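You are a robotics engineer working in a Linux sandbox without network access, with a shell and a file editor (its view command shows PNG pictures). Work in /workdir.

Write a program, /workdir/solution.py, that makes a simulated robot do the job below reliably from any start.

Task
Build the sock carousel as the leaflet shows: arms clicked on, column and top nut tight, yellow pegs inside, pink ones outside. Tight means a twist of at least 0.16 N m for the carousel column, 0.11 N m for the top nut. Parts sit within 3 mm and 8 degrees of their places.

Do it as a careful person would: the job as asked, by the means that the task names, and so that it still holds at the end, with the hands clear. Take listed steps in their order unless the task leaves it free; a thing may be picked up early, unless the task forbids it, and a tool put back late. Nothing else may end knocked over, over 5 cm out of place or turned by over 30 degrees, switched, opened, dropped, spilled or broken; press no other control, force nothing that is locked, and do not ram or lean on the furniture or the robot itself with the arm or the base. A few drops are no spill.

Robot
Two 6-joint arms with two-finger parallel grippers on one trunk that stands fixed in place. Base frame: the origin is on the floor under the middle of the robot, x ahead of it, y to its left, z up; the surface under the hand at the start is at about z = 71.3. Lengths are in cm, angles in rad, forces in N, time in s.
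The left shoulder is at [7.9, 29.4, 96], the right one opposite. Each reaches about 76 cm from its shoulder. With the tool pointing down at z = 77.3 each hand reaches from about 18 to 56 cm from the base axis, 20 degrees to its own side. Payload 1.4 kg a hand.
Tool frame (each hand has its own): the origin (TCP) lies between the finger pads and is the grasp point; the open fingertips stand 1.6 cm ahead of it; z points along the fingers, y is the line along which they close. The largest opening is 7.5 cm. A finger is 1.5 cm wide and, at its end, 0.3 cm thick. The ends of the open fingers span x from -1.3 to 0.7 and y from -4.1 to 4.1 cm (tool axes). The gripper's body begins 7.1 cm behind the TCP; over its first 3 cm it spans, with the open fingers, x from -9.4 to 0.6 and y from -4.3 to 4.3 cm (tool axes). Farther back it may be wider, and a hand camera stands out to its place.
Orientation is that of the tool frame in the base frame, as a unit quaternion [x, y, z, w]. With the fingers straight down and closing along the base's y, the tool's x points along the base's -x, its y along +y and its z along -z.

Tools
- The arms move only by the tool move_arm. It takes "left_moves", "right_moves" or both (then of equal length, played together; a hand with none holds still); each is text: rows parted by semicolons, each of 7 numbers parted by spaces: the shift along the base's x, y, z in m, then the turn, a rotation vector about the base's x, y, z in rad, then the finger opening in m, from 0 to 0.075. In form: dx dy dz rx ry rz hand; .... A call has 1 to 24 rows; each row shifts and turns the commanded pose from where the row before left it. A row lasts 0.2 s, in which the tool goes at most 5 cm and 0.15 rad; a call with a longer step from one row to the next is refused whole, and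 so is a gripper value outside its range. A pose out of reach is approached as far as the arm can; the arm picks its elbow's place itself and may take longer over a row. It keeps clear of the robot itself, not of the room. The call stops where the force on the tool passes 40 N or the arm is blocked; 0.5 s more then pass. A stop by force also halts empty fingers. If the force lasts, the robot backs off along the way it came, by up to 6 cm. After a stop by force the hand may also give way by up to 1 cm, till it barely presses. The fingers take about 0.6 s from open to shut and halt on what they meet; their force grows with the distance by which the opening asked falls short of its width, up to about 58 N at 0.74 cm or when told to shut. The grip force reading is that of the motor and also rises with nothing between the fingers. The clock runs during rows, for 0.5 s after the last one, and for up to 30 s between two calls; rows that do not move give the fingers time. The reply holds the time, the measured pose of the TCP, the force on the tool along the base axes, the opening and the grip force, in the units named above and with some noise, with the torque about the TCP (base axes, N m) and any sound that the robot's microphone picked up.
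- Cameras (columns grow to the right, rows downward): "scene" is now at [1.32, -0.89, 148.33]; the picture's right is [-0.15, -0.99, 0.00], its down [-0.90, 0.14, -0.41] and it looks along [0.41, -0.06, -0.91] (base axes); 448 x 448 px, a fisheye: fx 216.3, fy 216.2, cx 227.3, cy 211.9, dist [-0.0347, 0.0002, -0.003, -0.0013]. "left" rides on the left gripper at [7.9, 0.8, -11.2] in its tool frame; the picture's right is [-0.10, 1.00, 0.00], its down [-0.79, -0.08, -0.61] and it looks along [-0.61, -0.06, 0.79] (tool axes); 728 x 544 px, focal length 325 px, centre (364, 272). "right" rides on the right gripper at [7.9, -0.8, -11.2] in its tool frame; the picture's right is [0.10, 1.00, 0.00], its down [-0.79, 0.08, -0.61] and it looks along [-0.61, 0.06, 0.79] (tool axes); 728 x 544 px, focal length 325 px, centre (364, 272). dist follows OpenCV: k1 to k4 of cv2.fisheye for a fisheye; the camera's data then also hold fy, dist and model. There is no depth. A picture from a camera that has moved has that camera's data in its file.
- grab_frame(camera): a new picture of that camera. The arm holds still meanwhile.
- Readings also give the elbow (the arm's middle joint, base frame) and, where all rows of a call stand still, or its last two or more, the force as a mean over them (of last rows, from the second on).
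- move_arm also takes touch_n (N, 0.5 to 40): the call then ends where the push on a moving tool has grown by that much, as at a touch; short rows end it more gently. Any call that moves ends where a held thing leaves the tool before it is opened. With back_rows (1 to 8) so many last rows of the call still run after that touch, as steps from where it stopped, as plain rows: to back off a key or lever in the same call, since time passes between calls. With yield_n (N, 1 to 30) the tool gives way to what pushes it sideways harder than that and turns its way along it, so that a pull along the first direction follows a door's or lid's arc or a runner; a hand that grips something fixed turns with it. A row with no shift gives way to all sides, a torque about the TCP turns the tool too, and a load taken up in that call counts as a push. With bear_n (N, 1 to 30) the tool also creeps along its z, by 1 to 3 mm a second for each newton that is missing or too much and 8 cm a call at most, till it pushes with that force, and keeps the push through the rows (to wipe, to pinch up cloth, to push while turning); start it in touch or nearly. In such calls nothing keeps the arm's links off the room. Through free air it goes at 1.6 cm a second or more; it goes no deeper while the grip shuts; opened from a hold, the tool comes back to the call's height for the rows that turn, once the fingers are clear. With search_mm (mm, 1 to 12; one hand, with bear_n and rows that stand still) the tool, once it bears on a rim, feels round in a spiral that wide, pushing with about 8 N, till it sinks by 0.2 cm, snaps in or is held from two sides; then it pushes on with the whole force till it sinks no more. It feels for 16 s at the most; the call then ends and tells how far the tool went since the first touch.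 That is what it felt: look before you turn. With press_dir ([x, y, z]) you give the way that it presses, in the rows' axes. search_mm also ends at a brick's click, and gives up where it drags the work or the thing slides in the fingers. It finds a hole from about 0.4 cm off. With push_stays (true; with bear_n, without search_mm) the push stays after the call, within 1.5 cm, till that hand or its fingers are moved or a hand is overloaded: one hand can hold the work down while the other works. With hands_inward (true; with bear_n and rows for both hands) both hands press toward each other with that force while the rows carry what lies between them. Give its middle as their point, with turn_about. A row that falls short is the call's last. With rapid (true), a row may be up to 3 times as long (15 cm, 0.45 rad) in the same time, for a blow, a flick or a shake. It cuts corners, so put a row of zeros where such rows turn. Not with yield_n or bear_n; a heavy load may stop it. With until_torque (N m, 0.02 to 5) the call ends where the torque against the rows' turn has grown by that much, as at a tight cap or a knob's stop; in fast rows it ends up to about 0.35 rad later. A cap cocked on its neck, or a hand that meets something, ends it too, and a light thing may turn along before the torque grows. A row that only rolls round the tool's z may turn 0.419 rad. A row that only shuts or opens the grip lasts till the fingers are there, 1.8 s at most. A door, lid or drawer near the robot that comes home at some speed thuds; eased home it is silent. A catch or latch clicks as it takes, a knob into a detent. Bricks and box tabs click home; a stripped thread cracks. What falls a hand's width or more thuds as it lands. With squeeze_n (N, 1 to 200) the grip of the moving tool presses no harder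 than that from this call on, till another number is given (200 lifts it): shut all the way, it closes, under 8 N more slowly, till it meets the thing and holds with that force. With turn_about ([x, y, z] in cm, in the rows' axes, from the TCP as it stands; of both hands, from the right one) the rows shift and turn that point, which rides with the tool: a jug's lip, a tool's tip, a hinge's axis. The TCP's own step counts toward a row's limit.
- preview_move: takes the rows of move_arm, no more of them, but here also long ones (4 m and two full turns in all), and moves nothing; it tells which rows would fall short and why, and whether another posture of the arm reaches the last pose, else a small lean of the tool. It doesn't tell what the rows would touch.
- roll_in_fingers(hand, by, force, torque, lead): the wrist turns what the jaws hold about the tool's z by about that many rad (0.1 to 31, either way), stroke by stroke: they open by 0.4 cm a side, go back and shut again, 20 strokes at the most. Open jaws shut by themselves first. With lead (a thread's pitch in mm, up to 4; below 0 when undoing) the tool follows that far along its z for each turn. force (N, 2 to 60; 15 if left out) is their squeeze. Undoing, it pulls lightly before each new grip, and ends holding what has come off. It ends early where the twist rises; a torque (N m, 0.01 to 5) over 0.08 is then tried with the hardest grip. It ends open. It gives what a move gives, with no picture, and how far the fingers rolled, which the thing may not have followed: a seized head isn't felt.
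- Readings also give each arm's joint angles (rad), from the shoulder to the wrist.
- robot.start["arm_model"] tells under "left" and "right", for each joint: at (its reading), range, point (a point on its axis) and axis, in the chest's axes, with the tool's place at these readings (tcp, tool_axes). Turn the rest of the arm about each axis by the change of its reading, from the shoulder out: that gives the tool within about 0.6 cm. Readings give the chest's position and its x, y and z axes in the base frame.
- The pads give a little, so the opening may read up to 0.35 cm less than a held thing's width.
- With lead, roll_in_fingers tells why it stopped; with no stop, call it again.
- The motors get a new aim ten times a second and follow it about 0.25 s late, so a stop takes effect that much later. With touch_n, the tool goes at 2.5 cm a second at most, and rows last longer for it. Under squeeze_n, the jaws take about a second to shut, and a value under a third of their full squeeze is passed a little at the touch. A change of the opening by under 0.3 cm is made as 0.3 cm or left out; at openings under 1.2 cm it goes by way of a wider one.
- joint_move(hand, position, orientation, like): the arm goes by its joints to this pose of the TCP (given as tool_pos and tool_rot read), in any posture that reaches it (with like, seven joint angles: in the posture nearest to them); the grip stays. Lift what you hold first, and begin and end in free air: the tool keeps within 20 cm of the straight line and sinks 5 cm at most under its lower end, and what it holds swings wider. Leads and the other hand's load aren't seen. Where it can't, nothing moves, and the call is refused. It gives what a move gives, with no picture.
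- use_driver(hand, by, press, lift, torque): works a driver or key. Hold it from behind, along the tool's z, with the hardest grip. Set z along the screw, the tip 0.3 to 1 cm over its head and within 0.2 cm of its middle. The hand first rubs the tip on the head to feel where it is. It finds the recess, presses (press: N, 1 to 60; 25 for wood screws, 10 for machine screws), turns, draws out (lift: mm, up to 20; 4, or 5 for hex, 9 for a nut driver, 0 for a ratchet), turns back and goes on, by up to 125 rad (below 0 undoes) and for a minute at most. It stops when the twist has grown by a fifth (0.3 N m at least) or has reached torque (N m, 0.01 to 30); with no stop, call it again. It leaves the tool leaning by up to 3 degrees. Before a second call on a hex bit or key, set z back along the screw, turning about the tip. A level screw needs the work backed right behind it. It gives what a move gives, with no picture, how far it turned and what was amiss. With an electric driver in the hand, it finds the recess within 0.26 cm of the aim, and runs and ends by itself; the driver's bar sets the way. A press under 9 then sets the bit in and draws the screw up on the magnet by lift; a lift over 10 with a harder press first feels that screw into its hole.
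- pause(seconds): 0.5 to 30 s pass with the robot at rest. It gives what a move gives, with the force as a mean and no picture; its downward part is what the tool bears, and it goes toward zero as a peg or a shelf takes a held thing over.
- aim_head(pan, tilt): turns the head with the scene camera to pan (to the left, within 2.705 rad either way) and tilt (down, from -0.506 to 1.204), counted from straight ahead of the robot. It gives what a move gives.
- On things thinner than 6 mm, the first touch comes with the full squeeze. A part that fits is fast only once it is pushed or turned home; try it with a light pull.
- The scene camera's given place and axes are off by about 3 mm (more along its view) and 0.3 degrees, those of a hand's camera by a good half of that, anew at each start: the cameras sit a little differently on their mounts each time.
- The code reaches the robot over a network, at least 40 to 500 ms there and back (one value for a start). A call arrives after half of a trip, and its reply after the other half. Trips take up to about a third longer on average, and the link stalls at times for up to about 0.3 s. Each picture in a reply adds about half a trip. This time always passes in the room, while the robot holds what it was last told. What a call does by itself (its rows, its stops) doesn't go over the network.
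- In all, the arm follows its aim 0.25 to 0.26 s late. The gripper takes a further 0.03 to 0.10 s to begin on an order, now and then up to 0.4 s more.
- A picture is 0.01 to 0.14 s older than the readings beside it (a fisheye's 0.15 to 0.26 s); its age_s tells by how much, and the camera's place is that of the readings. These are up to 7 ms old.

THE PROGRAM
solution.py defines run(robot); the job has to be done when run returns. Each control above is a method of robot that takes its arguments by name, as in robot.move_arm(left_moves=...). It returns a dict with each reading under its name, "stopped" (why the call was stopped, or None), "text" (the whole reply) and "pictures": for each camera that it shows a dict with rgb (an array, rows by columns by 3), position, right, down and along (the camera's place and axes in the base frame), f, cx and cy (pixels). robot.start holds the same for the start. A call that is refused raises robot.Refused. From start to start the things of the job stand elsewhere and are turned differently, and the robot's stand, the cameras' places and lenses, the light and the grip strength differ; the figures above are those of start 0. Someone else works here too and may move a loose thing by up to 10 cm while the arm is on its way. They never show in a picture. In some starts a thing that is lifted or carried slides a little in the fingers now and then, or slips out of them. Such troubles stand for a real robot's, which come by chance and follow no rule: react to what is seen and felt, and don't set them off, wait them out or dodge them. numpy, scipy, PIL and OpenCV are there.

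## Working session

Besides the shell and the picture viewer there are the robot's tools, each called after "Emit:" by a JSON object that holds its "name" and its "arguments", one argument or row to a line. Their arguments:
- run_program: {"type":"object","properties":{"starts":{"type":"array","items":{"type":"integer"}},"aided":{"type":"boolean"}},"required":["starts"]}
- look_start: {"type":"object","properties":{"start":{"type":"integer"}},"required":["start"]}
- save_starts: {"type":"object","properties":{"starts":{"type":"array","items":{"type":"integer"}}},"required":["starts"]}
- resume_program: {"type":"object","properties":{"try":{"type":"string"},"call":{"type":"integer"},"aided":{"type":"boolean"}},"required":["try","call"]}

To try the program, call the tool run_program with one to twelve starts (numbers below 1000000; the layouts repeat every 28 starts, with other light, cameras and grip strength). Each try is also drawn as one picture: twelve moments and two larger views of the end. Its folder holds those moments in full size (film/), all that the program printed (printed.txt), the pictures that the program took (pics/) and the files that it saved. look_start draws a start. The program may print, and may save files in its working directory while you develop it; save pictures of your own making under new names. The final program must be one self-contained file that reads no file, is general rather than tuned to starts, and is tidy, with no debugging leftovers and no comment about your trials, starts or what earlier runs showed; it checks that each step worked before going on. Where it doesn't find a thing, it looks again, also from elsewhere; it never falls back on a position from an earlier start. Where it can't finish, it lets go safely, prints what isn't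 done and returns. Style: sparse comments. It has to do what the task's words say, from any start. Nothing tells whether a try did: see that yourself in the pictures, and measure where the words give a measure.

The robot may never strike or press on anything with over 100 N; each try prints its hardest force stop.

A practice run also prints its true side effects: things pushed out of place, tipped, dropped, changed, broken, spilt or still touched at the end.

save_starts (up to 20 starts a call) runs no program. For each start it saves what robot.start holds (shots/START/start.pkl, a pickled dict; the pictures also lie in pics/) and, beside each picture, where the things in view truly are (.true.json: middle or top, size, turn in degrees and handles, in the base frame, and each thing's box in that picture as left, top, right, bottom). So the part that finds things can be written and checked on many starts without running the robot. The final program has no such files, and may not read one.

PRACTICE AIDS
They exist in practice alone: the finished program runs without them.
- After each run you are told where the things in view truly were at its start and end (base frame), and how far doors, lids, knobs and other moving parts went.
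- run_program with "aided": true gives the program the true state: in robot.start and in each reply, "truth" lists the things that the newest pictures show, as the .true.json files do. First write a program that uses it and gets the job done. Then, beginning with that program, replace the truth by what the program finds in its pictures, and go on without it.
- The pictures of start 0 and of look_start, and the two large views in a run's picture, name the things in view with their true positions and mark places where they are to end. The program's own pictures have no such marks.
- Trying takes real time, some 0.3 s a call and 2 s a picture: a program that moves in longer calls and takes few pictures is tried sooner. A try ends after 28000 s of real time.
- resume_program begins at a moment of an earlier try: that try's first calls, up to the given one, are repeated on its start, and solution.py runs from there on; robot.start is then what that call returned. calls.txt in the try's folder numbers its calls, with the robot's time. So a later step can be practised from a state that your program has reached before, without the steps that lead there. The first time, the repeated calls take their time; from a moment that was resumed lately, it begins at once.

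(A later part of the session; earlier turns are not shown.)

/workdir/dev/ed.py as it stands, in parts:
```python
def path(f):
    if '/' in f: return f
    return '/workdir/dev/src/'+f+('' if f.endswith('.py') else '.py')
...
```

```bash
cd /workdir && cat dev/src/h_build.py
```

```text
# ---------------------------------------------------------------- the carousel

HUB_SEAT, NUT_SEAT = FOOT_TOP + COLLAR_TOP, FOOT_TOP + SPINDLE_TOP
ARM_SLOTS = about(Z, yaws(4, 2 * PI)) @ pose([PIN_RADIUS - PIN_HOLE, 0, HUB_TOP])
ARM_ROOT = box_points((PIN_HOLE - 0.6, -0.7, 0), (PIN_HOLE + 0.75, 0.7, 0), 0.25)
SAG, ELBOW_ROOM = 0.065, TRUNK[0] + 11.6


@dataclass
class Fitting:
    """slots: where the parts of a kind belong, on the foot or on the hub. lip: the part's point that leads in.
    entry: its way from the first touch to the seat. weights: how much each miss counts. rest: where it is let go."""
    slots: np.ndarray
    lip: tuple
    entry: float
    weights: np.ndarray
    rest: float = 0.0

    @property
    def hover(self):
        return self.entry - self.rest + 1.8


def tolerating(*slack, on_pin=False):
    """A pin that is pushed sideways turns with the hub, so such a miss also counts as a turn."""
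    weights = np.diag(1 / np.array(slack))
    weights[5, 1] = -on_pin * weights[5, 5] / PIN_RADIUS
    return weights


ROUND = tolerating(0.08, 0.08, 0.3, 0.04, 0.04, 1)
SQUARE = tolerating(0.07, 0.15, 0.15, 0.05, 0.05, 0.025, on_pin=True)
FITTINGS = {COLUMN: Fitting(pose([FOOT_TOP * Z]), (0, 0, 0), STUD_TOP - FOOT_TOP, ROUND, 0.4),
            HUB: Fitting(pose([HUB_SEAT * Z]), (0, 0, 0), COLUMN_TOP - COLLAR_TOP, ROUND),
            ARM: Fitting(ARM_SLOTS, (PIN_HOLE, 0, 0), PIN_TOP - HUB_TOP,
                         tolerating(0.055, 0.07, 0.3, 0.04, 0.04, 0.045, on_pin=True)),
            NUT: Fitting(pose([NUT_SEAT * Z]), (0, 0, 0), COLUMN_TOP - SPINDLE_TOP, ROUND, 0.6),
            **{kind: Fitting(ARM_SLOTS @ pose([PEG_HOLES[colour], 0, ARM_TOP - PEG_NECK]), (0, 0, 0), PEG_NECK,
                             tolerating(0.15, 0.04, 0.3, 0.05, 0.06, 0.06)) for colour, kind in PEGS.items()}}
ON_HUB = (ARM, *PEGS.values())


def best_fit(fits):
    return max(fits, key=lambda result: result.met)


def find_arm(picture, guess, hole):
    """Fits an arm of the carousel that may lie a good way from guess."""
    def best(frames, count):
        return sorted(frames, key=lambda frame: -agreement(picture, ARM.shape, frame, 3))[:count]
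    trials = best([guess @ pose([hole, 0.16 * across, 0], 0.04 * turn * Z) @ pose(-hole * X)
                   for across, turn in product(range(-5, 6), range(-3, 4))], 3)
    trials = [best(trial @ pose(np.outer(np.linspace(-1, 1, 13), X)), 1)[0] for trial in trials]
    prior = stiffness([0.15] * 3 + [0.025] * 3)
    return best_fit(fit([picture], ARM.shape, trial, prior, reaches=(4, 3, 2, 2)) for trial in trials + [guess])


class Carousel:
    """What has been built. filled lists kinds with their slots' numbers. The hub spins and rocks on its spindle, and
    each arm keeps the skew with which it has clicked on. The newest part stands proud until it is screwed down."""

    def __init__(self, place):
        self.frame, self.filled, self.unchecked, self.missed = pose([*place[:2], TABLE]), [], [], set()
        self.spun, self.skews, self.lost = np.eye(4), np.zeros(4), False
        self.update()

    def update(self, proud=0.0):
        self.stem, self.rotor = Shape().add(FOOT.shape, UPRIGHT), Shape().add(DISC, UPRIGHT).add(PINS, UPRIGHT)
        self.proud = proud
        for kind, index in self.filled:
            if kind in (COLUMN, ARM, NUT):
                seat = shifted(self.seat(kind, index), proud * (kind is self.filled[-1][0]) * Z)
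                (self.rotor if kind is ARM else self.stem).add(kind.shape, seat)

    def add(self, kind, index):
        self.filled.append((kind, index))
        self.unchecked.append((kind, index))
        self.update(FITTINGS[kind].rest)

    def remove(self, kind, index):
        self.filled.remove((kind, index))
        self.missed.add(kind)
        self.skews[index] *= kind is not ARM
        self.update()

    def count(self, kind):
        return (kind is FOOT) + sum(other is kind for other, _ in self.filled)

    def free(self, kind):
        return [index for index in range(kind.count) if (kind, index) not in self.filled]

    @property
    def hub(self):
        return self.frame @ pose(HUB_SEAT * Z) @ self.spun

    def seat(self, kind, index):
        pin = ARM_SLOTS[index] @ pose(PIN_HOLE * X)
        return pin @ about(Z, self.skews[index] * (kind in ON_HUB)) @ inverse(pin) @ FITTINGS[kind].slots[index]

    def slot(self, kind, index):
        return (self.hub if kind in ON_HUB else self.frame) @ self.seat(kind, index)

    def pegs(self):
        return [(kind.shape, self.slot(kind, index)) for kind, index in self.filled if kind in PEGS.values()]

    def pieces(self):
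        return [(FOOT.shape, self.frame)] + [(kind.shape, self.slot(kind, index)) for kind, index in self.filled]

    def turned(self, angle):
        return self.frame @ about(Z, angle) @ inverse(self.frame)

    def bodies(self, spin=0.0):
        spinning = [(self.rotor, self.hub)] * self.count(HUB) + self.pegs()
        return [(self.stem, self.frame)] + [(shape, self.turned(spin) @ frame) for shape, frame in spinning]

    def rockings(self):
        """The hub as it was, level, and sagging to its heavy side."""
        level = about(Z, heading(self.spun[:3, 0]))
        heavy = sum((ARM_SLOTS[index, :3, 0] for kind, index in self.filled if kind is ARM), np.zeros(3))
        sagging = level @ pose(1.6 * SAG * Z, SAG * np.cross(Z, unit(heavy)))
        return [self.spun, level] + [sagging] * bool(length(heavy) > 0.5) if self.count(ARM) else [level]

    def fit_stem(self, picture, shape, frame):
        prior = stiffness([0.4, 0.4, 0.12, 0.006, 0.006, 0.01])
        others = [(other, frame @ inverse(self.frame) @ place) for other, place in self.bodies()[1:]]
        return fit([picture.covered(others, 0.15)], shape, frame, prior, reaches=(8, 6, 4, 3, 2, 2))

    def fit_rotor(self, picture, foot, turn, slack):
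        seat, scene = foot @ pose(HUB_SEAT * Z), picture.covered([(self.stem, foot)], -0.02)
        turns = np.arange(-int(turn / 0.025), int(turn / 0.025) + 1) * 0.025
        trials = [(agreement(scene, self.rotor, seat @ about(Z, angle) @ rocking, 3) - 0.05 * min(abs(angle), 0.5),
                   seat @ about(Z, angle) @ rocking)
                  for rocking in self.rockings()[:3 if turn else 1] for angle in turns]
        scene = scene.covered([(shape, seat @ self.spun @ inverse(self.hub) @ frame) for shape, frame in self.pegs()]
                              * (turn < 0.3), 0.1)
        prior = stiffness([slack, slack, 0.1, *[0.03 if self.count(ARM) else 0.003] * 2, 0.04 if turn else 0.012])

        def fit_from(frame):
            centre = shifted(frame, (seat - frame)[:3, 3])
            return fit([scene], self.rotor, frame, prior, centre, (8, 6) * (slack > 0.1) + (4, 3, 2, 2))
        best = best_fit(fit_from(frame) for _, frame in sorted(trials, key=lambda trial: -trial[0])[:4])
        # a quarter turn off, most edges still match, so the colour round each pin tells which ones bear arms
        roots = carry(best.frame @ ARM_SLOTS, ARM_ROOT).reshape(-1, 3)
        white, teal = (picture.masks[colour][picture.index(roots)] & scene.shows(roots) for colour in ('white', 'teal'))
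        borne, arms = (1.0 * white - teal).reshape(4, -1).mean(1), [(ARM, index) in self.filled for index in range(4)]
        quarters = best.frame @ about(Z, yaws(4, 2 * PI))
        scores = [np.roll(arms, k) @ borne + 0.8 * (k == 0) - 0.05 * abs(gap(quarters[k], self.hub)[5])
                  for k in range(4)]
        return fit_from(quarters[np.argmax(scores)]) if np.argmax(scores) else best

    def locate(self, picture, turn=0.0):
        """Finds the foot, and the hub, which may have spun by turn; gives the foot's pose as this picture has it."""
        stem, least = self.fit_stem(picture, self.stem, self.frame), 0.5
        if stem.met < least and stem.count > 40:
            shapes, least = [self.stem] + [FOOT.shape] * (not self.count(HUB)), 0.35
            guesses = [snap(picture, FOOT, self.frame, 3),
                       *hunt(picture.covered(self.bodies()[1:], 0.5), self.stem, self.frame, 1.5)]
            stem = best_fit([stem] + [self.fit_stem(picture, *pair) for pair in product(shapes, guesses)])
        found = stem.met >= least and stem.count > 15
        foot = stem.frame if found else self.frame
        LAST[:] = stem, None
        if self.count(HUB):
            feet = [foot] if found else [foot, *shifted(foot, ring(0.8, 0, 6))]
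            rotor = best_fit(self.fit_rotor(picture, each, turn, 0.1 if found else 0.5) for each in feet)
            whole = self.count(ARM) == ARM.count
            if found and self.count(ARM) and rotor.met < (0.5 if whole else 0.65):
                other = self.fit_rotor(picture, foot, PI / 4 if whole else PI, 0.1)
                rotor = other if other.met > max(rotor.met + 0.15, 0.55) else rotor
            LAST[1] = rotor
            if not found and rotor.met > 0.6:
                foot, found = shifted(foot, (rotor.frame - self.hub)[:3, 3]), True
            if found:
                self.spun = inverse(foot @ pose(HUB_SEAT * Z)) @ rotor.frame
        if not found and stem.count > 40:
            self.lost = True
            raise Trouble('the carousel is not where it was')
        self.frame = pose([*foot[:2, 3], TABLE])
        return foot

    def seen_slot(self, picture, foot, kind, index):
        """A slot's pose in a picture that has the foot there. A peg's is taken from its own arm."""
        drift = foot @ inverse(self.frame)
        if kind not in PEGS.values():
            return drift @ self.slot(kind, index)
        scene = picture.covered([(self.stem, foot)] + [(shape, drift @ frame) for shape, frame in self.pegs()], 0.1)
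        arm = find_arm(scene, drift @ self.slot(ARM, index), PEG_HOLES[kind.colour])
        trace('   arm', arm.met, arm.count, gap(arm.frame, drift @ self.slot(ARM, index)))
        LAST[2:] = [arm]
        if arm.met < 0.4:
            raise Trouble('the arm for the %s is not to be made out' % kind.name)
        return arm.frame @ inverse(self.seat(ARM, index)) @ self.seat(kind, index)

    def sight(self, picture, kind, index, turn=0.0):
        return self.seen_slot(picture, self.locate(picture, turn), kind, index)

    def inspect(self, picture, foot, kind, index):
        """How far above its seat a fitted part stands: inf if it is missing, nan if this picture cannot tell."""
        try:
            seat, lip = self.seen_slot(picture, foot, kind, index), FITTINGS[kind].lip
        except Trouble:
            return np.nan
        others = [(entry[0].shape, foot @ inverse(self.frame) @ self.slot(*entry))
                  for entry in self.filled if entry != (kind, index)]
        scene = picture.covered([(FOOT.shape, foot)] + others, -0.02).tinted(kind.colour)
        trials = shifted(seat, np.outer(np.arange(0, FITTINGS[kind].entry, 0.15), Z))
        start = max(trials, key=lambda frame: agreement(scene, kind.shape, frame, 3))
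        result = fit([scene], kind.shape, start, stiffness([0.06, 0.06, 0.2, 0.02, 0.02, 0.02]), reaches=(4, 3, 2, 2))
        points = carry(result.frame, 0.8 * cloud(kind.shape, 0.4) + 0.2 * kind.shape.middle)
        shown = scene.shows(points)
        colour = picture.masks[kind.colour][picture.index(points[shown])].sum() / (shown.sum() + 1)
        height = point(result.frame - seat, lip)[2]
        trace('inspect', kind.name, index, height, 'met', result.met, result.count, 'colour', colour, shown.mean())
        if shown.mean() < 0.2 or result.count < 20:
            return np.nan
        return height if result.met > 0.4 and colour > 0.3 else np.inf if colour < 0.3 else np.nan


LAST = []


# ---------------------------------------------------------------- building

def regard_load(hand, picture):
    """Finds how the part sits in the fingers; it can slide and swivel between the pads."""
    load, pads = hand.load, hand.here @ pose(0.7 * Z)
    shape, scene, last = load.kind.shape, picture.tinted(load.kind.colour), hand.here @ load.seat

    def fit_from(start, centre):
        arm = lever(pads[:3, 3] - centre[:3, 3])
        prior = arm.T @ stiffness([0.2, 0.06, 0.15, 0.02, 0.06, 0.02], pads[:3, :3]) @ arm
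        return fit([scene], shape, start, prior, centre, (7, 5, 4, 3, 2, 2))

    def merit(option):
        depths = [picture.depth(point(frame, shape.middle)) for frame in (option.frame, last)]
        return agreement(scene, shape, option.frame, 3) - 0.1 * np.ptp(depths)
    result = fit_from(last, hand.here @ load.taken)
    good, gain = (0.88, 0.05) if load.kind is ARM else (0.7, 0.1)
    if result.met < good:
        slips = [pads @ pose([0.3 * x, 0, 0.3 * z], 0.1 * turn * Y) @ inverse(pads) @ last
                 for x, z, turn in product(range(-3, 4), repeat=3)]
        slips.sort(key=lambda frame: -agreement(scene, shape, frame, 4))
        other = max((fit_from(slip, slip) for slip in slips[:5]), key=merit)
        trace('   slip', result.met, other.met, merit(result), merit(other), gap(inverse(hand.here) @ other.frame, load.seat))
        if merit(other) > merit(result) + gain:
            result, load.taken = other, inverse(hand.here) @ other.frame
    load.seat = inverse(hand.here) @ result.frame
    trace('   held', result.met, result.count, load.seat[:3, 3])
    return result.met


def skew_of(arm, slot):
    """How far an arm on its pin is turned from straight out, by where the hub's middle lies and by the hub's turn.
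    The latter counts only as far as it agrees, since the fingers may hide the pins."""
    skew = point(inverse(arm) @ slot, (PIN_HOLE - PIN_RADIUS) * X)[1] / PIN_RADIUS
    return skew + np.clip(gap(arm, slot)[5] - skew, -0.04, 0.04) / 2


class Hunch:
    """Guesses at how far a slot truly lies from where it is seen. A picture tells least along its line of sight."""
    GRID = np.array(list(product(np.linspace(-3, 3, 25), *[np.linspace(-3, 3, 7)] * 2)))

    def __init__(self, sight, weights):
        self.errors = self.GRID @ [0.2 * sight, 0.045 * X, 0.045 * Y] - 0.05 * sight
        self.odds, self.weights, self.heights = (1 + self.GRID ** 2 / 6).prod(1) ** -3.5, weights, []

    def chance(self, misses):
        return np.exp(-length(misses @ self.weights) ** 2 / 2)

    def best(self):
        fitness = 0.05 + np.exp(-(np.mean(self.heights or [0], 0) / 0.08) ** 2 / 2)
        shares = self.chance(self.errors[:, None] - self.errors) * self.odds * fitness
        return np.average(self.errors, 0, shares[shares.sum(1).argmax()])

    def landed(self, aimed, seen):
        """The load has come down on the rim; it was aimed, and is seen, this far from the rim's middle."""
        misses = seen - self.errors
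        self.heights.append(misses[:, 2] + 0.1 * self.chance(misses / 2))
        self.odds *= (1 - 0.7 * self.chance(misses)) * (1 - 0.5 * self.chance(aimed - self.errors))


SWEEP = 1.8


@dataclass
class Thread:
    """knob: the height at which the part is turned. twist: the reading when it is tight, joint friction included."""
< truncated lines 289-731 >
...hand.stay(2, opening)
        trace('left', gap(hand.here, start), hand.force, tr(hand.robot, 'column', 'foot'))

    def stroke(self, hand, tool, opening, kind):
        """Half a turn with a light grip; tells whether the part ran freely. At full stretch the pads swivel on it."""
        def turning(rolls):
            swivels = pose(0.8 * Z) @ about(Y, -0.015 * np.arange(12)) @ pose(-0.8 * Z)
            joints = hand.joints_for(tool @ about(Z, rolls)[:, None] @ swivels)
            return joints[np.arange(len(rolls)), np.minimum(hand.leeway(joints * [1, 1, 1, 1, 1, 0]), 0.1).argmax(1)]
        hand.slide(tool @ about(Z, -SWEEP))
        if (hand.here - tool)[2, 3] < -0.2:
            hand.settle(tool @ about(Z, -SWEEP), 0.2, 1)
        hand.stay(1, 0, squeeze_n=22)
        if abs(hand.width - GRIPS[kind].widths[0]) > 0.6:
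            hand.stay(1, opening)
            self.carousel.unchecked = [(kind, 0)]
            raise Trouble('there is nothing to turn')
        rolls = np.linspace(-SWEEP, SWEEP, 15)[1:]
        free = hand.follow(turning(rolls), 2, rapid=True, until_torque=0.11) and hand.torque[2] < 0.2
        trace('stroke', free, hand.joints[5], hand.torque, hand.force, hand.width, (hand.here - tool)[:3, 3], (hand.reply['stopped'] or '')[:70],
              tr(hand.robot, kind.name.split()[-1])[-1:])
        hand.stay(1, opening)
        if free:
            hand.follow(turning(rolls[::-1] - 0.25), rapid=True)
        return free

    @staticmethod
    def tighten(hand, tool, opening, twist):
        """Winds the wrist up slowly with a firm grip, holding the part down; tells whether it bore the twist."""
        start = tool @ about(Z, -SWEEP)
        hand.slide(start)
        hand.settle(start, 0.2, 2)
        hand.stay(1, 0, squeeze_n=200)
        start, tight = hand.here, False
        for roll in np.arange(0, 0.5, 0.015):
            hand.follow(hand.joints_for(start @ about(Z, [roll, roll])), 8)
            trace('tighten', roll, hand.joints[5], hand.torque, hand.force, tr(hand.robot, 'column', 'nut', 'foot'), hand.heard)
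            tight = hand.torque[2] > twist
            if tight or roll > 0.15 and hand.torque[2] < 0.17:
                break
        hand.follow(np.tile(hand.joints, (2, 1)) - 0.01 * np.eye(6)[5])
        hand.stay(2, opening)
        return tight

    def add(self, kind):
        if not self.search(kind, 1, 12):
            # one that seemed to have come off may be in its place after all
            if kind in self.carousel.missed:
                for index in self.carousel.free(kind):
                    self.carousel.add(kind, index)
            raise Trouble('the %s is not to be seen' % kind.name)
        move = (not self.carousel.count(ARM) and self.rescue()) or self.choose(kind)
        for again in (True, True, False):
            if move.spin:
                trace('spin', move.spin)
                self.turn_hub(move.spin)
                move = self.choose(kind, again)
        self.carry_out(move)

    def carry_out(self, move):
        trace('move', move.part.kind.name, move.cost, move.hand.name, move.grip.leans, move.grip.costs, move.grip.widths, move.index, move.part.middle)
        if not move.grip.widths[0]:
            return self.drag(move)
        self.pick(move)
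        if self.follow_foot():
            raise Trouble('the carousel has been moved')
        if move.index is None:
            self.set_down(move.hand, move.hand.load.move.target)
        else:
            self.mount(move)

    def put_back(self, hand):
        """Sets the load down where that is easiest, be it where it came from."""
        load, heights, options = hand.load, self.heights(), []
        stages = list(self.stages(load.kind, load.move.source, heights))
        for frame in [load.move.source] * (not load.move.part.perched) + list(self.random.permutation(stages)[:80]):
            cost, target = self.access(hand, variants(load.kind, frame), load.move.grip, heights, False)
            if np.isfinite(cost[0]) and heights.clearance(carry(frame, cloud(load.kind.shape, 0.8)) + 0.2 * Z) >= 0.3:
                options.append((2 * cost[0] + 0.2 * self.remoteness(frame[:3, 3]) - 2 * frame[2, 2], target[0]))
        if not options:
            raise Trouble('no room to put the %s down' % load.kind.name)
        self.set_down(hand, min(options, key=lambda option: option[0])[1])

    def recover(self):
        """Empties the hands, lifts them clear and takes stock."""
        if self.carousel:
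            self.follow_foot()
        for hand in self.hands:
            kind, low = hand.load and hand.load.kind, self.heights().clearance(carry(hand.here, hand.points())) < 2
            if kind and not hand.holds():
                self.tumbled |= kind is ARM
                hand.stay(2, max(hand.width, hand.load.width) + 1.2)
                hand.load = None
            if low:
                hand.lift(4, 0.8)
            if hand.load:
                self.put_back(hand)
            elif kind or low:
                self.scan(hand)
            if kind:
                self.search(kind, self.loose(kind), 5)
        if self.carousel and self.carousel.lost:
            self.park(self.hands)
            self.carousel.frame = snap(self.overview(), FOOT, self.carousel.frame, 13)
            self.carousel.lost = False

    def attempt(self, step, *arguments):
        """Tries a step until it goes through."""
        for count in range(14):
            self.doubt = min(count, 6)
            try:
                if count:
                    self.recover()
                return step(*arguments)
            except (Trouble, ValueError, self.robot.Refused) as trouble:
                print('Trying again:', trouble)
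                trace('TROUBLE', trouble, traceback.format_exc() if isinstance(trouble, ValueError) else '')
        raise Trouble('too many setbacks')

    def look_round(self):
        self.take_in(self.overview(), 0.3)
        for hand in self.hands:
            self.survey(hand, 8)
        for kind in KINDS[:-1]:
            self.search(kind, kind.count, 4)
        if not self.map.sure(FOOT):
            raise Trouble('the foot is not to be seen')
        foot = self.map.sure(FOOT)[0]
        self.map.parts.remove(foot)
        self.carousel = Carousel(foot.middle)

    def next_step(self):
        """Does the next thing that the leaflet asks for; tells whether all is built and checked."""
        if not self.carousel:
            return self.look_round()
        if self.carousel.unchecked:
            return self.check()
        for kind in FITTINGS:
            if self.loose(kind):
                return self.add(kind)
            if kind in THREADS and kind not in self.tight:
                return self.screw(kind)
        self.carousel.unchecked = [entry for entry in self.carousel.filled if entry[0] in (NUT, *PEGS.values())]
        self.check()
        return len(self.tight) == len(THREADS)

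    def build(self):
        for _ in range(70):
            if self.attempt(self.next_step):
                return self.park(self.hands)
            checkpoint(self)
        raise Trouble('it takes too many steps')

    def give_up(self):
        """Puts down what is held, draws the hands back and tells what is left to do."""
        for step in (self.recover, lambda: self.park(self.hands)):
            with suppress(Trouble, ValueError, self.robot.Refused):
                step()
        left = ['%s (%d)' % (kind.name, self.loose(kind)) for kind in FITTINGS if self.loose(kind)]
        left += ['tightening the ' + kind.name for kind in THREADS if kind not in self.tight]
        return ', '.join(left) or 'the last check'

    def endings(self, kind, free, grips, may_spin):
        """For each hand and grip, the best way to hold a part at one of the free slots, be it with the hub spun."""
        carousel, fitting, best = self.carousel, FITTINGS[kind], {}
        spun, rise = carousel.spun, max(4, fitting.hover + 0.4)
        for angle in wrap(yaws(12, 2 * PI)) if may_spin and kind in ON_HUB and carousel.count(ARM) else [0.0]:
            carousel.spun = about(Z, angle + heading(spun[:3, 0]))
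            heights, fee = self.heights(), (SPIN + 0.2 * abs(angle)) * bool(angle)
            goals = np.array([variants(kind, shifted(carousel.slot(kind, index), fitting.rest * Z)) for index in free])
            for hand in self.hands:
                costs, targets = self.access(hand, goals.reshape(-1, 4, 4), grips, heights, False, rise)
                costs += grips.costs + fee + self.doubt * self.random.random(len(costs))
                for k in np.flatnonzero(np.isfinite(costs)):
                    index = free[length(goals[:, 0, :3, 3] - targets[k][:3, 3]).argmin()]
                    if (hand, k) not in best or costs[k] < best[hand, k].cost:
                        best[hand, k] = Move(costs[k], None, hand, grips[[k]], None, targets[k], index, angle)
        carousel.spun = spun
        return list(best.values())

    def topplings(self, part):
        """For each hand and grip, the best way to hold an arm on the table so that it falls over."""
        heights, ends = self.heights(part), []
        flat = lying_at(ARM, UPRIGHT, heading(part.frame[:3, 0]), part.middle)
        poses, grips = (TIPPED, EDGE_GRIPS) if ARM.on_edge(part.frame) else (LEANING, END_GRIPS)
        frames = (np.array([flat, *self.stages(ARM, flat, heights)])[:, None] @ poses).reshape(-1, 4, 4)
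        for hand, height in product(self.hands, (0, 1.2)):
            costs, targets = self.access(hand, shifted(frames, height * Z), grips, heights, False)
            ends += [Move(costs[k] + 6 * height, None, hand, grips[[k]], None, targets[k])
                     for k in np.flatnonzero(np.isfinite(costs))]
        return ends

    def choose(self, kind, may_spin=True):
        """The next move toward fitting a part of this kind: straight, else by a new grip, else by clearing room."""
        parts = self.map.sure(kind)[:self.loose(kind)]
        if kind is ARM and self.upturned is not None:
            parts = [min(parts, key=lambda part: length(part.middle - self.upturned))]
            ends = self.topplings(parts[0])
        elif all(kind.on_edge(part.frame) for part in parts):
            parts, ends = parts[:1], self.topplings(parts[0])
        else:
            ends = self.endings(kind, self.carousel.free(kind), GRIPS[kind], may_spin)
        if not ends:
            raise Trouble('no hand can put the %s in its place' % kind.name)
        parts = {part: self.heights(part) for part in parts}
        options = (move for part in parts for move in self.direct(part, ends, parts[part]))
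        moves = list(islice((move for move in sorted(options, key=lambda option: option.cost)
                             if any(self.direct(move.part, [move], self.heights(move.part, spin=move.spin)))), 1))
        if cheapest(moves) > DETOUR + 2.5 + self.doubt:
            for part, heights in parts.items():
                def onward(frame):
                    moved = replace(part, frame=frame)
                    costs = [cheapest(self.direct(moved, ends, heights)), FAR + self.remoteness(moved.middle)]
                    if kind in PEGS.values() and not moved.upright:
                        costs += [12 + self.pick_costs(hand, moved, RAISING, heights)[0].min() for hand in self.hands]
                    return min(costs)
                moves += self.detours(part, onward)
                if cheapest(moves) > 9:
                    moves += self.shifts(part, onward)
        for part in parts:
            if cheapest(moves) >= FAR:
                moves += self.clearings(part) + (self.uncoverings(part) if may_spin else [])
        if not moves:
            for part in parts:
                part.looks = 0
            raise Trouble('no hand can take hold of the %s' % kind.name)
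        return min(moves, key=lambda move: move.cost)

    def uncoverings(self, part):
        """Turns of the hub that let a hand get at a part under its arms."""
        def effort(spin):
            return self.grip_cost(part, self.heights(part, spin=spin))
        if length(part.middle - self.carousel.frame[:3, 3]) > 24 or effort(0) < FAR:
            return []
        spins = wrap(yaws(24, 2 * PI))
        efforts = np.array([effort(spin) for spin in spins])
        costs = SPIN + 0.5 * np.abs(spins) + efforts + 0.1 * (np.roll(efforts, 1) + np.roll(efforts, -1))
        return [Move(cost, part, None, None, None, None, spin=spin) for cost, spin in zip(costs, spins) if cost < FAR]

    def rescue(self):
        """A move for a part that the finished carousel would shut in, if there is one."""
        for part in self.map.parts:
            if part.kind in (NUT, *ON_HUB) and length(part.middle - self.carousel.frame[:3, 3]) < 24:
                outlook = self.outlook(part)
                moves = self.detours(part, outlook) if outlook(part.frame) > 4 else []
                if cheapest(moves) < FAR:
                    return min(moves, key=lambda move: move.cost)
        return None

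    def turn_hub(self, angle):
        """Leads an arm round between the open fingers, by as much of angle as a hand can."""
        carousel, heights, options = self.carousel, self.heights(), []
        surroundings = Heights(self.ground)
        turns = carousel.turned(np.linspace(0, angle, 13))
        for hand, (kind, index) in product(self.hands, carousel.filled):
            if kind is ARM:
                frame = carousel.slot(ARM, index)
                costs = self.access(hand, frame[None], STRADDLES, heights, False)[0] + STRADDLES.costs
                for cost, grip in zip(costs, STRADDLES.frames):
                    joints = hand.joints_for(shifted(turns[:, None] @ frame @ grip, np.outer([0, 4], Z)))
                    steps = np.cumprod(surroundings.arm_clearance(hand, joints, hand_points(3.5)).min(1) >= 1).sum()
                    options.append((cost - 0.5 * steps, steps, hand, index, grip))
        cost, steps, hand, index, grip = min(options, key=lambda option: option[0])
        if not np.isfinite(cost) or steps < 3:
            raise Trouble('no hand can turn the hub')
        self.travel(hand, hand.joints_for(shifted(carousel.slot(ARM, index) @ grip, 4 * Z)), 3.5)
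        tool = self.aim_at(hand, ARM, index, 0.2) @ grip
        hand.settle(shifted(tool, 2.5 * Z), 0.3, 2)
        hand.slide(tool)
        angle *= (steps - 1) / 12
        joints = hand.joints_for(carousel.turned(np.linspace(0, angle, int(abs(angle) / 0.1) + 2)) @ tool)
        hand.follow(joints[np.cumprod(hand.leeway(joints) > -0.02) > 0])
        carousel.spun = about(Z, angle) @ carousel.spun
        hand.lift(4)
        self.aim_at(hand, ARM, index, 0.4)

    def aim_at(self, hand, kind, index, turn):
        picture = hand.look()
        slot = self.carousel.sight(picture, kind, index, turn)
        debug(hand, picture)
        return slot
```

```bash
cd /workdir && sed -n 289,560p dev/src/h_build.py
```

```text
    knob: float
    strokes: int
    twist: float


THREADS = {COLUMN: Thread(7.5, 7, 0.42), NUT: Thread(2.2, 12, 0.36)}


# poses from which an arm falls to where it lies: over its end, with its other face up, and off its edge
LEANING = np.array([about(Z, turn) @ pose(-side * ARM_END * X, -side * slope * Y)
                    @ pose([side * ARM_END, 0, ARM_TOP], PI * X)
                    for turn, side, slope in product((0, PI), (-1, 1), (1.1, 1.22))])
TIPPED = pose(1.3 * Z) @ about(X, yaws(4, 2 * PI) + PI / 4) @ pose(-ARM_TOP / 2 * Z)


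def fallen(frame):
    flat = max(frame @ inverse(np.vstack([LEANING[:4], TIPPED])), key=lambda option: option[2, 2])
    return lying_at(ARM, UPRIGHT, heading(flat[:3, 0]), flat[:3, 3])


def cheapest(moves):
    return min((move.cost for move in moves), default=np.inf)


class Builder(Workplace):
    def confirm(self, picture, part, guess, planned, slack):
        """The motion that takes the part from planned to where this picture has it, near guess. A flat view does not
        tell how a standing peg is turned."""
        kind, corners = part.kind, carry(part.frame, part.kind.shape.corners)
        others = [(other.kind.shape, guess @ inverse(kind.like(part.frame, guess)) @ other.frame)
                  for other in self.map.parts if other is not part]
        others += [(CHEST, UPRIGHT), (LEAFLET, self.room.leaflet)] + self.carousel.pieces()
        others = [(shape, frame) for shape, frame in others
                  if shape.hides(carry(inverse(frame), corners), point(inverse(frame), picture.eye)).any()]
        scene = picture.covered(others, 0.05)
        sighting = judge(scene, kind, guess, 0, 0.2)
        if sighting.fit.met < 0.65:
            nearby = judge(scene, kind, snap(scene, kind, guess, 1.5), 0, 0.2)
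            sighting = max(sighting, nearby, key=lambda one: one.fit.met)
        seen, inside = coverage(scene, kind, sighting.fit.frame)[:2]
        frame = shifted(sighting.frame, point(sighting.fit.frame - sighting.frame, kind.shape.middle))
        if kind in PEGS.values() and part.upright and unit(picture.eye - part.middle)[2] < 0.4:
            frame = nudge(frame, gap(kind.like(guess, frame), frame) * [0, 0, 0, 1, 1, 1])
        trace('confirm', kind.name, sighting.fit.met, sighting.fit.count, inside, seen, gap(frame, planned), gap(frame, sighting.frame)[:3])
        if part not in self.map.parts or sighting.fit.met < 0.45 or sighting.fit.met + max(inside, 0.25) < 1.05:
            if part in self.map.parts and others and seen < 0.35 and part.looks > 2:
                return kind.like(guess, planned) @ inverse(planned)
            part.merit *= 0.8 if inside > 0.2 else 0.5
        elif self.map.agrees(replace(part, frame=frame), planned, slack):
            return kind.like(frame, planned) @ inverse(planned)
        else:
            self.map.put(kind, shifted(sighting.frame, (part.rest - sighting.frame)[2, 3] * Z), 0.6, part)
        raise Trouble('the %s is not where it was' % kind.name)

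    def approach(self, move, way, opening):
        """Comes to within way of a grip and looks at the part again; gives the motion that mends the plan."""
        hand, part, planned = move.hand, move.part, move.part.frame
        self.travel(hand, hand.joints_for(shifted(move.source @ move.grip.frames[0], way)), opening)
        picture = self.scan(hand)
        picture.camera, guess = hand.here @ hand.lens(), part.frame
        for seen, relative, _ in picture.view.notes:
            if seen is part:
                guess = shifted(guess, point(picture.camera @ relative - guess, part.kind.shape.middle))
        return self.confirm(picture, part, guess, planned, 1.3)

    def opening_for(self, move):
        """A part that is gripped askew needs a wider opening, as far as its neighbours leave room for that."""
        hand, part, heights = move.hand, move.part, self.heights(move.part)
        joints = hand.joints_for(move.source @ move.grip.frames[0] @ pose(np.outer([0, 1.5, 3.6, 6], -Z)))
        askew = abs(gap(part.kind.like(move.source, part.frame), part.frame)[5])

        def room(play):
            outside = heights.arm_clearance(hand, joints, hand_points(move.grip.openings(play)[0])).min()
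            return min(outside + 0.2, play / 2 - 0.6 * askew, 0.9)
        return move.grip.widths[0] + max((1.9, 2.3, 2.7, 3.1), key=room)

    def pick(self, move):
        hand, part, grip = move.hand, move.part, move.grip.frames[0]
        planned, tool = part.frame, move.source @ grip
        motion = self.approach(move, -6 * tool[:3, 2], self.opening_for(move))
        trace('opening', hand.told - move.grip.widths[0])
        for slack in (1.1, 0.5):
            hand.settle(motion @ tool @ pose(-2.4 * Z), 0.3, 3)
            before = motion @ planned
            motion = self.confirm(hand.look(), part, before, before, slack) @ motion
            if length(point(motion @ planned - before, part.kind.shape.middle)) < 0.7:
                break
        tool = motion @ tool
        # this posture is shunned from now on, unless the grip takes
        hand.failures.append(hand.joints_for(move.source @ grip))
        if not hand.slide(tool, 0.8):
            raise Trouble('something is in the way of the %s' % part.kind.name)
        hand.settle(tool, 0.3, 3)
        trace('pick miss', gap(tool, hand.here))
        if length(gap(tool, hand.here)[:3]) > 0.7:
            raise Trouble('the fingers do not get round the %s' % part.kind.name)
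        hand.stay(1, 0, squeeze_n=200)
        self.map.parts.remove(part)
        if part.kind in PEGS.values() and part.upright and move.index is None:
            move = move.settled(hand.width)
        step = gap(inverse(hand.here) @ tool, UPRIGHT) * [1, 0, 1, 0, 1, 0]
        seat = pose(step[:3], step[3:]) @ inverse(move.grip.frames[0])
        hand.load = Load(part.kind, seat, seat, move.grip.widths[0], move)
        hand.check_load()
        hand.failures.pop()
        hand.lift(4)
        hand.check_load()

    def drag(self, move):
        hand, part, handle = move.hand, move.part, move.handle
        tool = self.approach(move, 4 * Z, 0.0) @ move.source @ move.grip.frames[0]
        hand.settle(shifted(tool, 1.3 * Z), 0.25, 3)
        hand.failures.append(hand.joints)
        hand.slide(shifted(tool, 0.25 * bool(handle.hooks) * unit(move.way)), 0.4, push=0.8 * handle.push)
        start, self.tumbled = hand.here, self.tumbled or part.kind is ARM
        trace('drag from', gap(start, tool), hand.force, near(hand.robot, part.kind.name, part.middle, 8))
        hand.slide(shifted(tool, move.way / handle.share), 0.6, push=handle.push)
        self.map.put(part.kind, shifted(part.frame, handle.share * (hand.here - start)[:3, 3] * (X + Y)), 0.55, part)
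        trace('drag to', gap(hand.here, tool), hand.force, move.way)
        hand.lift(4, 0.8)
        self.scan(hand)
        trace('dragged', near(hand.robot, part.kind.name.split()[-1], part.middle, 12))
        if any(length(other.middle - part.middle) < 0.25 * length(move.way) for other in self.map.of(part.kind)):
            raise Trouble('the %s does not follow the fingertips' % part.kind.name)
        hand.failures.pop()

    def let_go(self, hand, way):
        hand.stay(2, hand.load.width + 1.2)
        hand.load = None
        hand.slide(shifted(hand.here, 1.5 * unit(way)), 0.8)
        hand.slide(shifted(hand.here, way - 1.5 * unit(way)))

    def set_down(self, hand, target):
        """Puts the load on the table, as nearly at target as the way it sits in the fingers allows."""
        load, heights = hand.load, self.heights()

        def best_tool():
            exact, planned = target @ inverse(load.seat), target @ load.move.grip.frames[0]
            tools = nudge(exact, np.outer(np.linspace(0, 1, 8), gap(planned, exact)))
            lowest = carry(tools, load.points)[..., 2].min(1)
            tools = shifted(tools, np.outer(lowest[0] - lowest, Z))
            joints = hand.joints_for(shifted(tools[:, None], np.outer([0, 0.3, 3], Z)))
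            free = heights.arm_clearance(hand, joints[:, 1:], hand_points(hand.width)).all(1)
            fits = (hand.leeway(joints) > 0).all(1) * (1 + free)
            return tools[fits.argmax() if fits.any() else -1]
        self.travel(hand, hand.joints_for(shifted(best_tool(), 3 * Z)))
        hand.check_load()
        self.tumbled |= regard_load(hand, hand.look()) < 0.6 and load.kind is ARM
        tool = best_tool()
        hand.settle(shifted(tool, 0.7 * Z), 0.15, 3)
        if carry(tool, load.points)[:, 2].min() < TABLE + 1.5:
            hand.land(tool)
        trace('set down', near(hand.robot, load.kind.name.split()[-1], target[:3, 3], 8))
        frame = shifted(target, (hand.here @ load.seat - target)[:3, 3] * (X + Y))
        falls = load.kind is ARM and frame[2, 2] < 0.9 and not ARM.on_edge(frame)
        if load.kind is ARM and self.upturned is not None:
            self.upturned = None if falls else frame[:3, 3]
        self.tumbled |= falls
        self.map.put(load.kind, fallen(frame) if falls else frame, 0.7)
        self.let_go(hand, -6 * hand.here[:3, 2] if falls or hand.here[2, 2] > -0.54 else 5 * Z)
        self.scan(hand)

    def aim_load(self, hand, index, turn, free=True):
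        """Looks at the carousel, and at the load while that hangs free; gives the pose of the load's slot."""
        hand.check_load()
        picture, kind = hand.look(), hand.load.kind
        if free and regard_load(hand, picture) < (0.58 if kind is ARM else 0.45):
            raise Trouble('the %s is not held as it should be' % kind.name)
        held = hand.here @ hand.load.seat
        picture.cover(kind.shape, held, 0.1)
        slot = kind.like(self.carousel.sight(picture, kind, index, turn), held)
        debug(hand, picture, held, slot)
        return slot

    def line_up(self, hand, index, offset):
        """Brings the load's lip to just above the rim of its slot, offset from where that is seen; gives this rim."""
        kind, fitting = hand.load.kind, FITTINGS[hand.load.kind]
        for look in range(5):
            rim = shifted(self.aim_load(hand, index, 0.2 * (look == 0)), fitting.entry * Z + offset) @ pose(fitting.lip)
            tip = hand.load.seat @ pose(fitting.lip)
            over = (hand.here @ tip - rim)[:3, 3]
            if over[2] < -0.1 and length(over[:2]) < 0.35:
                return rim
            if not hand.reaches(shifted(rim, np.outer([1, fitting.rest - fitting.entry], Z)) @ inverse(tip)).all():
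                raise Trouble('the %s is held too much askew' % kind.name)
            aim = tip, rim, 0.45, fitting.weights
            miss = length(hand.miss(*aim)[0])
            trace('   miss', hand.miss(*aim)[0])
            if look and miss < 0.7 + 0.25 * look:
                break
            if miss > 4:
                hand.settle(shifted(rim, (1.1 if over[2] > 1.4 else 0.55) * Z) @ inverse(tip), 0.3, 2)
            if miss <= 4 or over[2] <= 1.4:
                hand.trim(*aim)
        if length(hand.miss(*aim)[0]) > 4:
            raise Trouble('the %s does not come in line' % kind.name)
        return rim

    def insert(self, hand, index):
        """Dips the load past the rim of its slot and takes it home; learns from each landing on the rim."""
        load, fitting = hand.load, FITTINGS[hand.load.kind]
        sight = unit(hand.here[:3] @ (load.seat @ pose(fitting.lip) - hand.lens())[:, 3])
        hunch = Hunch(sight, self.carousel.slot(load.kind, index)[:3, :2] @ fitting.weights[:2, :2])
        is_peg = load.kind in PEGS.values()
        for dips in range(10):
            error = hunch.best()
            rim, tip = self.line_up(hand, index, error), load.seat @ pose(fitting.lip)
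            hand.dip(tip, (hand.here @ tip - rim)[2, 3] + (1.1 if is_peg else 0.85))
            trace('dip', (rim - hand.here @ tip)[2, 3], hand.force, near(hand.robot, load.kind.name.split()[-1], rim[:3, 3], 5))
            slot, tip = self.aim_load(hand, index, 0.1, load.kind is COLUMN), load.seat @ pose(fitting.lip)
            seen = (hand.here @ tip - slot @ pose(fitting.lip))[:3, 3] - fitting.entry * Z
            trace('sunk', -seen[2], error, seen)
            sunk = min((error - seen)[2], (rim - hand.here @ tip)[2, 3])
            entered = sunk > (0.12 if is_peg or load.kind is COLUMN else 0.3)
            if entered and self.take_home(hand, index, shifted(slot, error), sunk > 0.3 or dips > 2):
                return
            hunch.landed(error, seen)
            hand.dip(tip, min((hand.here @ tip - rim)[2, 3], 0) - 0.7)
        raise Trouble('the %s does not go in' % load.kind.name)

    def take_home(self, hand, index, slot, sure):
        """Brings a load that seems to have entered down to its seat; tells whether it went."""
        kind, fitting = hand.load.kind, FITTINGS[hand.load.kind]
        tool = shifted(slot, fitting.rest * Z) @ inverse(hand.load.seat)
        if kind in PEGS.values():
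            return self.press(hand, tool, sure) < PEG_NECK - 1.5
        if kind is not ARM:
            return hand.land(tool) < max(fitting.entry - fitting.rest - 0.55, 0.3)
        left = (self.square(hand, index, slot) - hand.here @ hand.load.seat) @ [*fitting.lip, 1]
        if not self.click(hand, shifted(hand.here, left[2] * Z)):
            if self.tumbled or self.doubt > 2:
                # an arm looks the same from both faces, but it clicks only the right way up
                self.upturned = hand.here[:3, 3]
                hand.failures.pop()
            raise Trouble('the arm does not click')
        self.carousel.skews[index] = skew_of(hand.here @ hand.load.seat, self.aim_load(hand, index, 0.1, False))
        trace('skew', self.carousel.skews * 57.3)
        return True

    def square(self, hand, index, slot):
        """Turns an arm on its pin until it points straight out, since it stays as it clicks on."""
        tip = hand.load.seat @ pose(FITTINGS[ARM].lip)
        for count in range(7):
            turn = np.r_[0, 0, 0, gap(slot, hand.here @ tip)[3:5], -skew_of(hand.here @ hand.load.seat, slot)]
            trace('square', turn * 57.3, hand.force)
            if abs(turn[5]) < 0.025 + 0.004 * count * (1 + 0.3 * self.doubt) or 'snap' in hand.heard:
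                return slot
            hand.trim(tip, nudge(hand.here @ tip, turn), 0, SQUARE, tries=2)
            slot = self.aim_load(hand, index, 0.1, False)
        raise Trouble('the arm does not come square')

    @staticmethod
    def click(hand, tool):
        """Presses harder and harder until the snap is heard."""
        joints = np.tile(hand.joints_for(tool), (2, 1))
        for push in (6, 12, 17, 22, 27, 32):
            if 'snap' in hand.heard or not hand.follow(joints, push):
                break
            trace('push', push, hand.force, hand.heard)
        hand.relax()
        return 'snap' in hand.heard

    def press(self, hand, tool, sure=True):
        """Pushes a peg down through its tight hole, little harder than it needs and slanting toward the foot."""
        way, push = 0.02 * (self.carousel.frame - tool)[:3, 3] * (X + Y) - Z, 6
        for _ in range(16):
            before = (hand.here - tool)[2, 3]
            hand.slide(shifted(tool, max(before - 1, -1) * Z), 0.5, push=push, way=way)
            after = (hand.here - tool)[2, 3]
            trace('press', push, after, hand.force, near(hand.robot, 'peg', tool[:3, 3], 2), tr(hand.robot, 'column'))
            if before - after < 0.25:
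                if after < 0.05 * (push - 6) or push > (16 if sure or after < PEG_NECK - 1.5 else 8):
```

```bash
cd /workdir && cat > solution.py <<'E'
def run(robot):
    print(robot.start['text'][:1500])
E
python3 - <<'E'
import glob,os
fs=sorted(glob.glob('/workdir/runs/085_start128/pics/*.png'),key=lambda f:int(os.path.basename(f).split('_')[0]))
print([os.path.basename(f)[:-4] for f in fs[-45:]])
E
```

```text
['841_left', '843_left', '857_left', '859_left', '861_left', '865_scene', '868_left', '871_left', '873_left', '875_left', '885_left', '887_left', '892_left', '894_left', '897_left', '903_scene', '905_left', '908_left', '910_left', '915_left', '920_left', '926_left', '928_left', '935_left', '940_left', '943_left', '945_left', '947_left', '949_left', '953_left', '956_left', '962_left', '964_left', '984_left', '986_left', '988_left', '991_left', '1007_left', '1009_left', '1012_left', '1014_left', '1016_left', '1021_left', '1024_left', '1037_left']
```

Emit:
{"name": "resume_program", "arguments": {
  "try": "085_start128",
  "call": 916
}}

```text
start 128: the program ran to its end; ended at 1471 s after 0 calls; force stops 0; side effects: cr pink2 is still touched; picture: runs/087_start128/film.png
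truly, at the start (base frame, cm): weighted carousel foot middle [34.1, 19.3, 75.8], turned -40.0 degrees; carousel hub middle [66.0, -17.7, 75.1], turned 162.0 degrees; carousel arm middle [29.0, -6.2, 74.5], turned 125.0 degrees; carousel arm middle [43.3, -3.0, 74.5], turned 165.0 degrees; carousel arm middle [60.2, 0.8, 74.5], turned 26.0 degrees; carousel arm middle [44.0, 5.2, 74.5], turned -51.0 degrees; yellow sock peg middle [59.9, -13.6, 76.6], turned 132.0 degrees; yellow sock peg middle [39.7, -8.8, 76.6], turned -60.0 degrees; yellow sock peg middle [49.9, 10.7, 76.6], turned -27.0 degrees; yellow sock peg middle [53.5, 13.4, 76.6], turned -44.0 degrees; pink sock peg middle [35.6, -3.6, 76.6], turned 68.0 degrees; pink sock peg middle [35.0, 3.2, 76.6], turned 143.0 degrees; pink sock peg middle [66.0, -1.0, 76.6], turned 70.0 degrees; pink sock peg middle [44.2, 14.8, 76.6], turned -118.0 degrees; carousel column middle [23.0, 6.6, 75.6], turned 139.0 degrees; top nut middle [73.9, -7.9, 75.0], turned -27.0 degrees
truly, at the end (base frame, cm): 
time_s: 1470.8
left_tool_pos: [28.72, 26.19, 84.53]
left_tool_rot: [0.161, 0.916, -0.111, 0.351]
left_wrist_force: [1.5, 2.8, 0.6]
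left_torque: [0.0, 0.07, -0.09]
left_gripper_width: 1.87
left_grip_force: 57.9
left_joint angles: [-0.033, -0.461, 0.0, 2.873, 0.045, 1.227, -0.258]
left_elbow: [-3.7, 29.68, 119.61]
left hand out of reach, approached as far as the arm can: row 2 (row 2: the arm would meet the robot's body; short by 0.4 cm and 0.017 rad)
right_tool_pos: [12.63, -47.21, 102.21]
right_tool_rot: [0.566, 0.825, -0.003, 0.004]
right_wrist_force: [0.4, -3.1, 1.5]
right_torque: [0.0, -0.08, 0.03]
right_gripper_width: 2.6
right_grip_force: 0.0
right_joint angles: [-1.203, -0.162, 0.0, 1.803, 1.491, 1.571, 0.0]
right_elbow: [5.21, -27.89, 122.11]
left joints allow a turn about the tool's z of: [1.396, -2.269]
chest position: [-0.0, -0.01, 96.0]
chest axes: [[1.0, 0.0, 0.0], [0.0, 1.0, 0.0], [0.0, 0.0, 1.0]]
head pan, tilt: [-0.15, 0.951]
```

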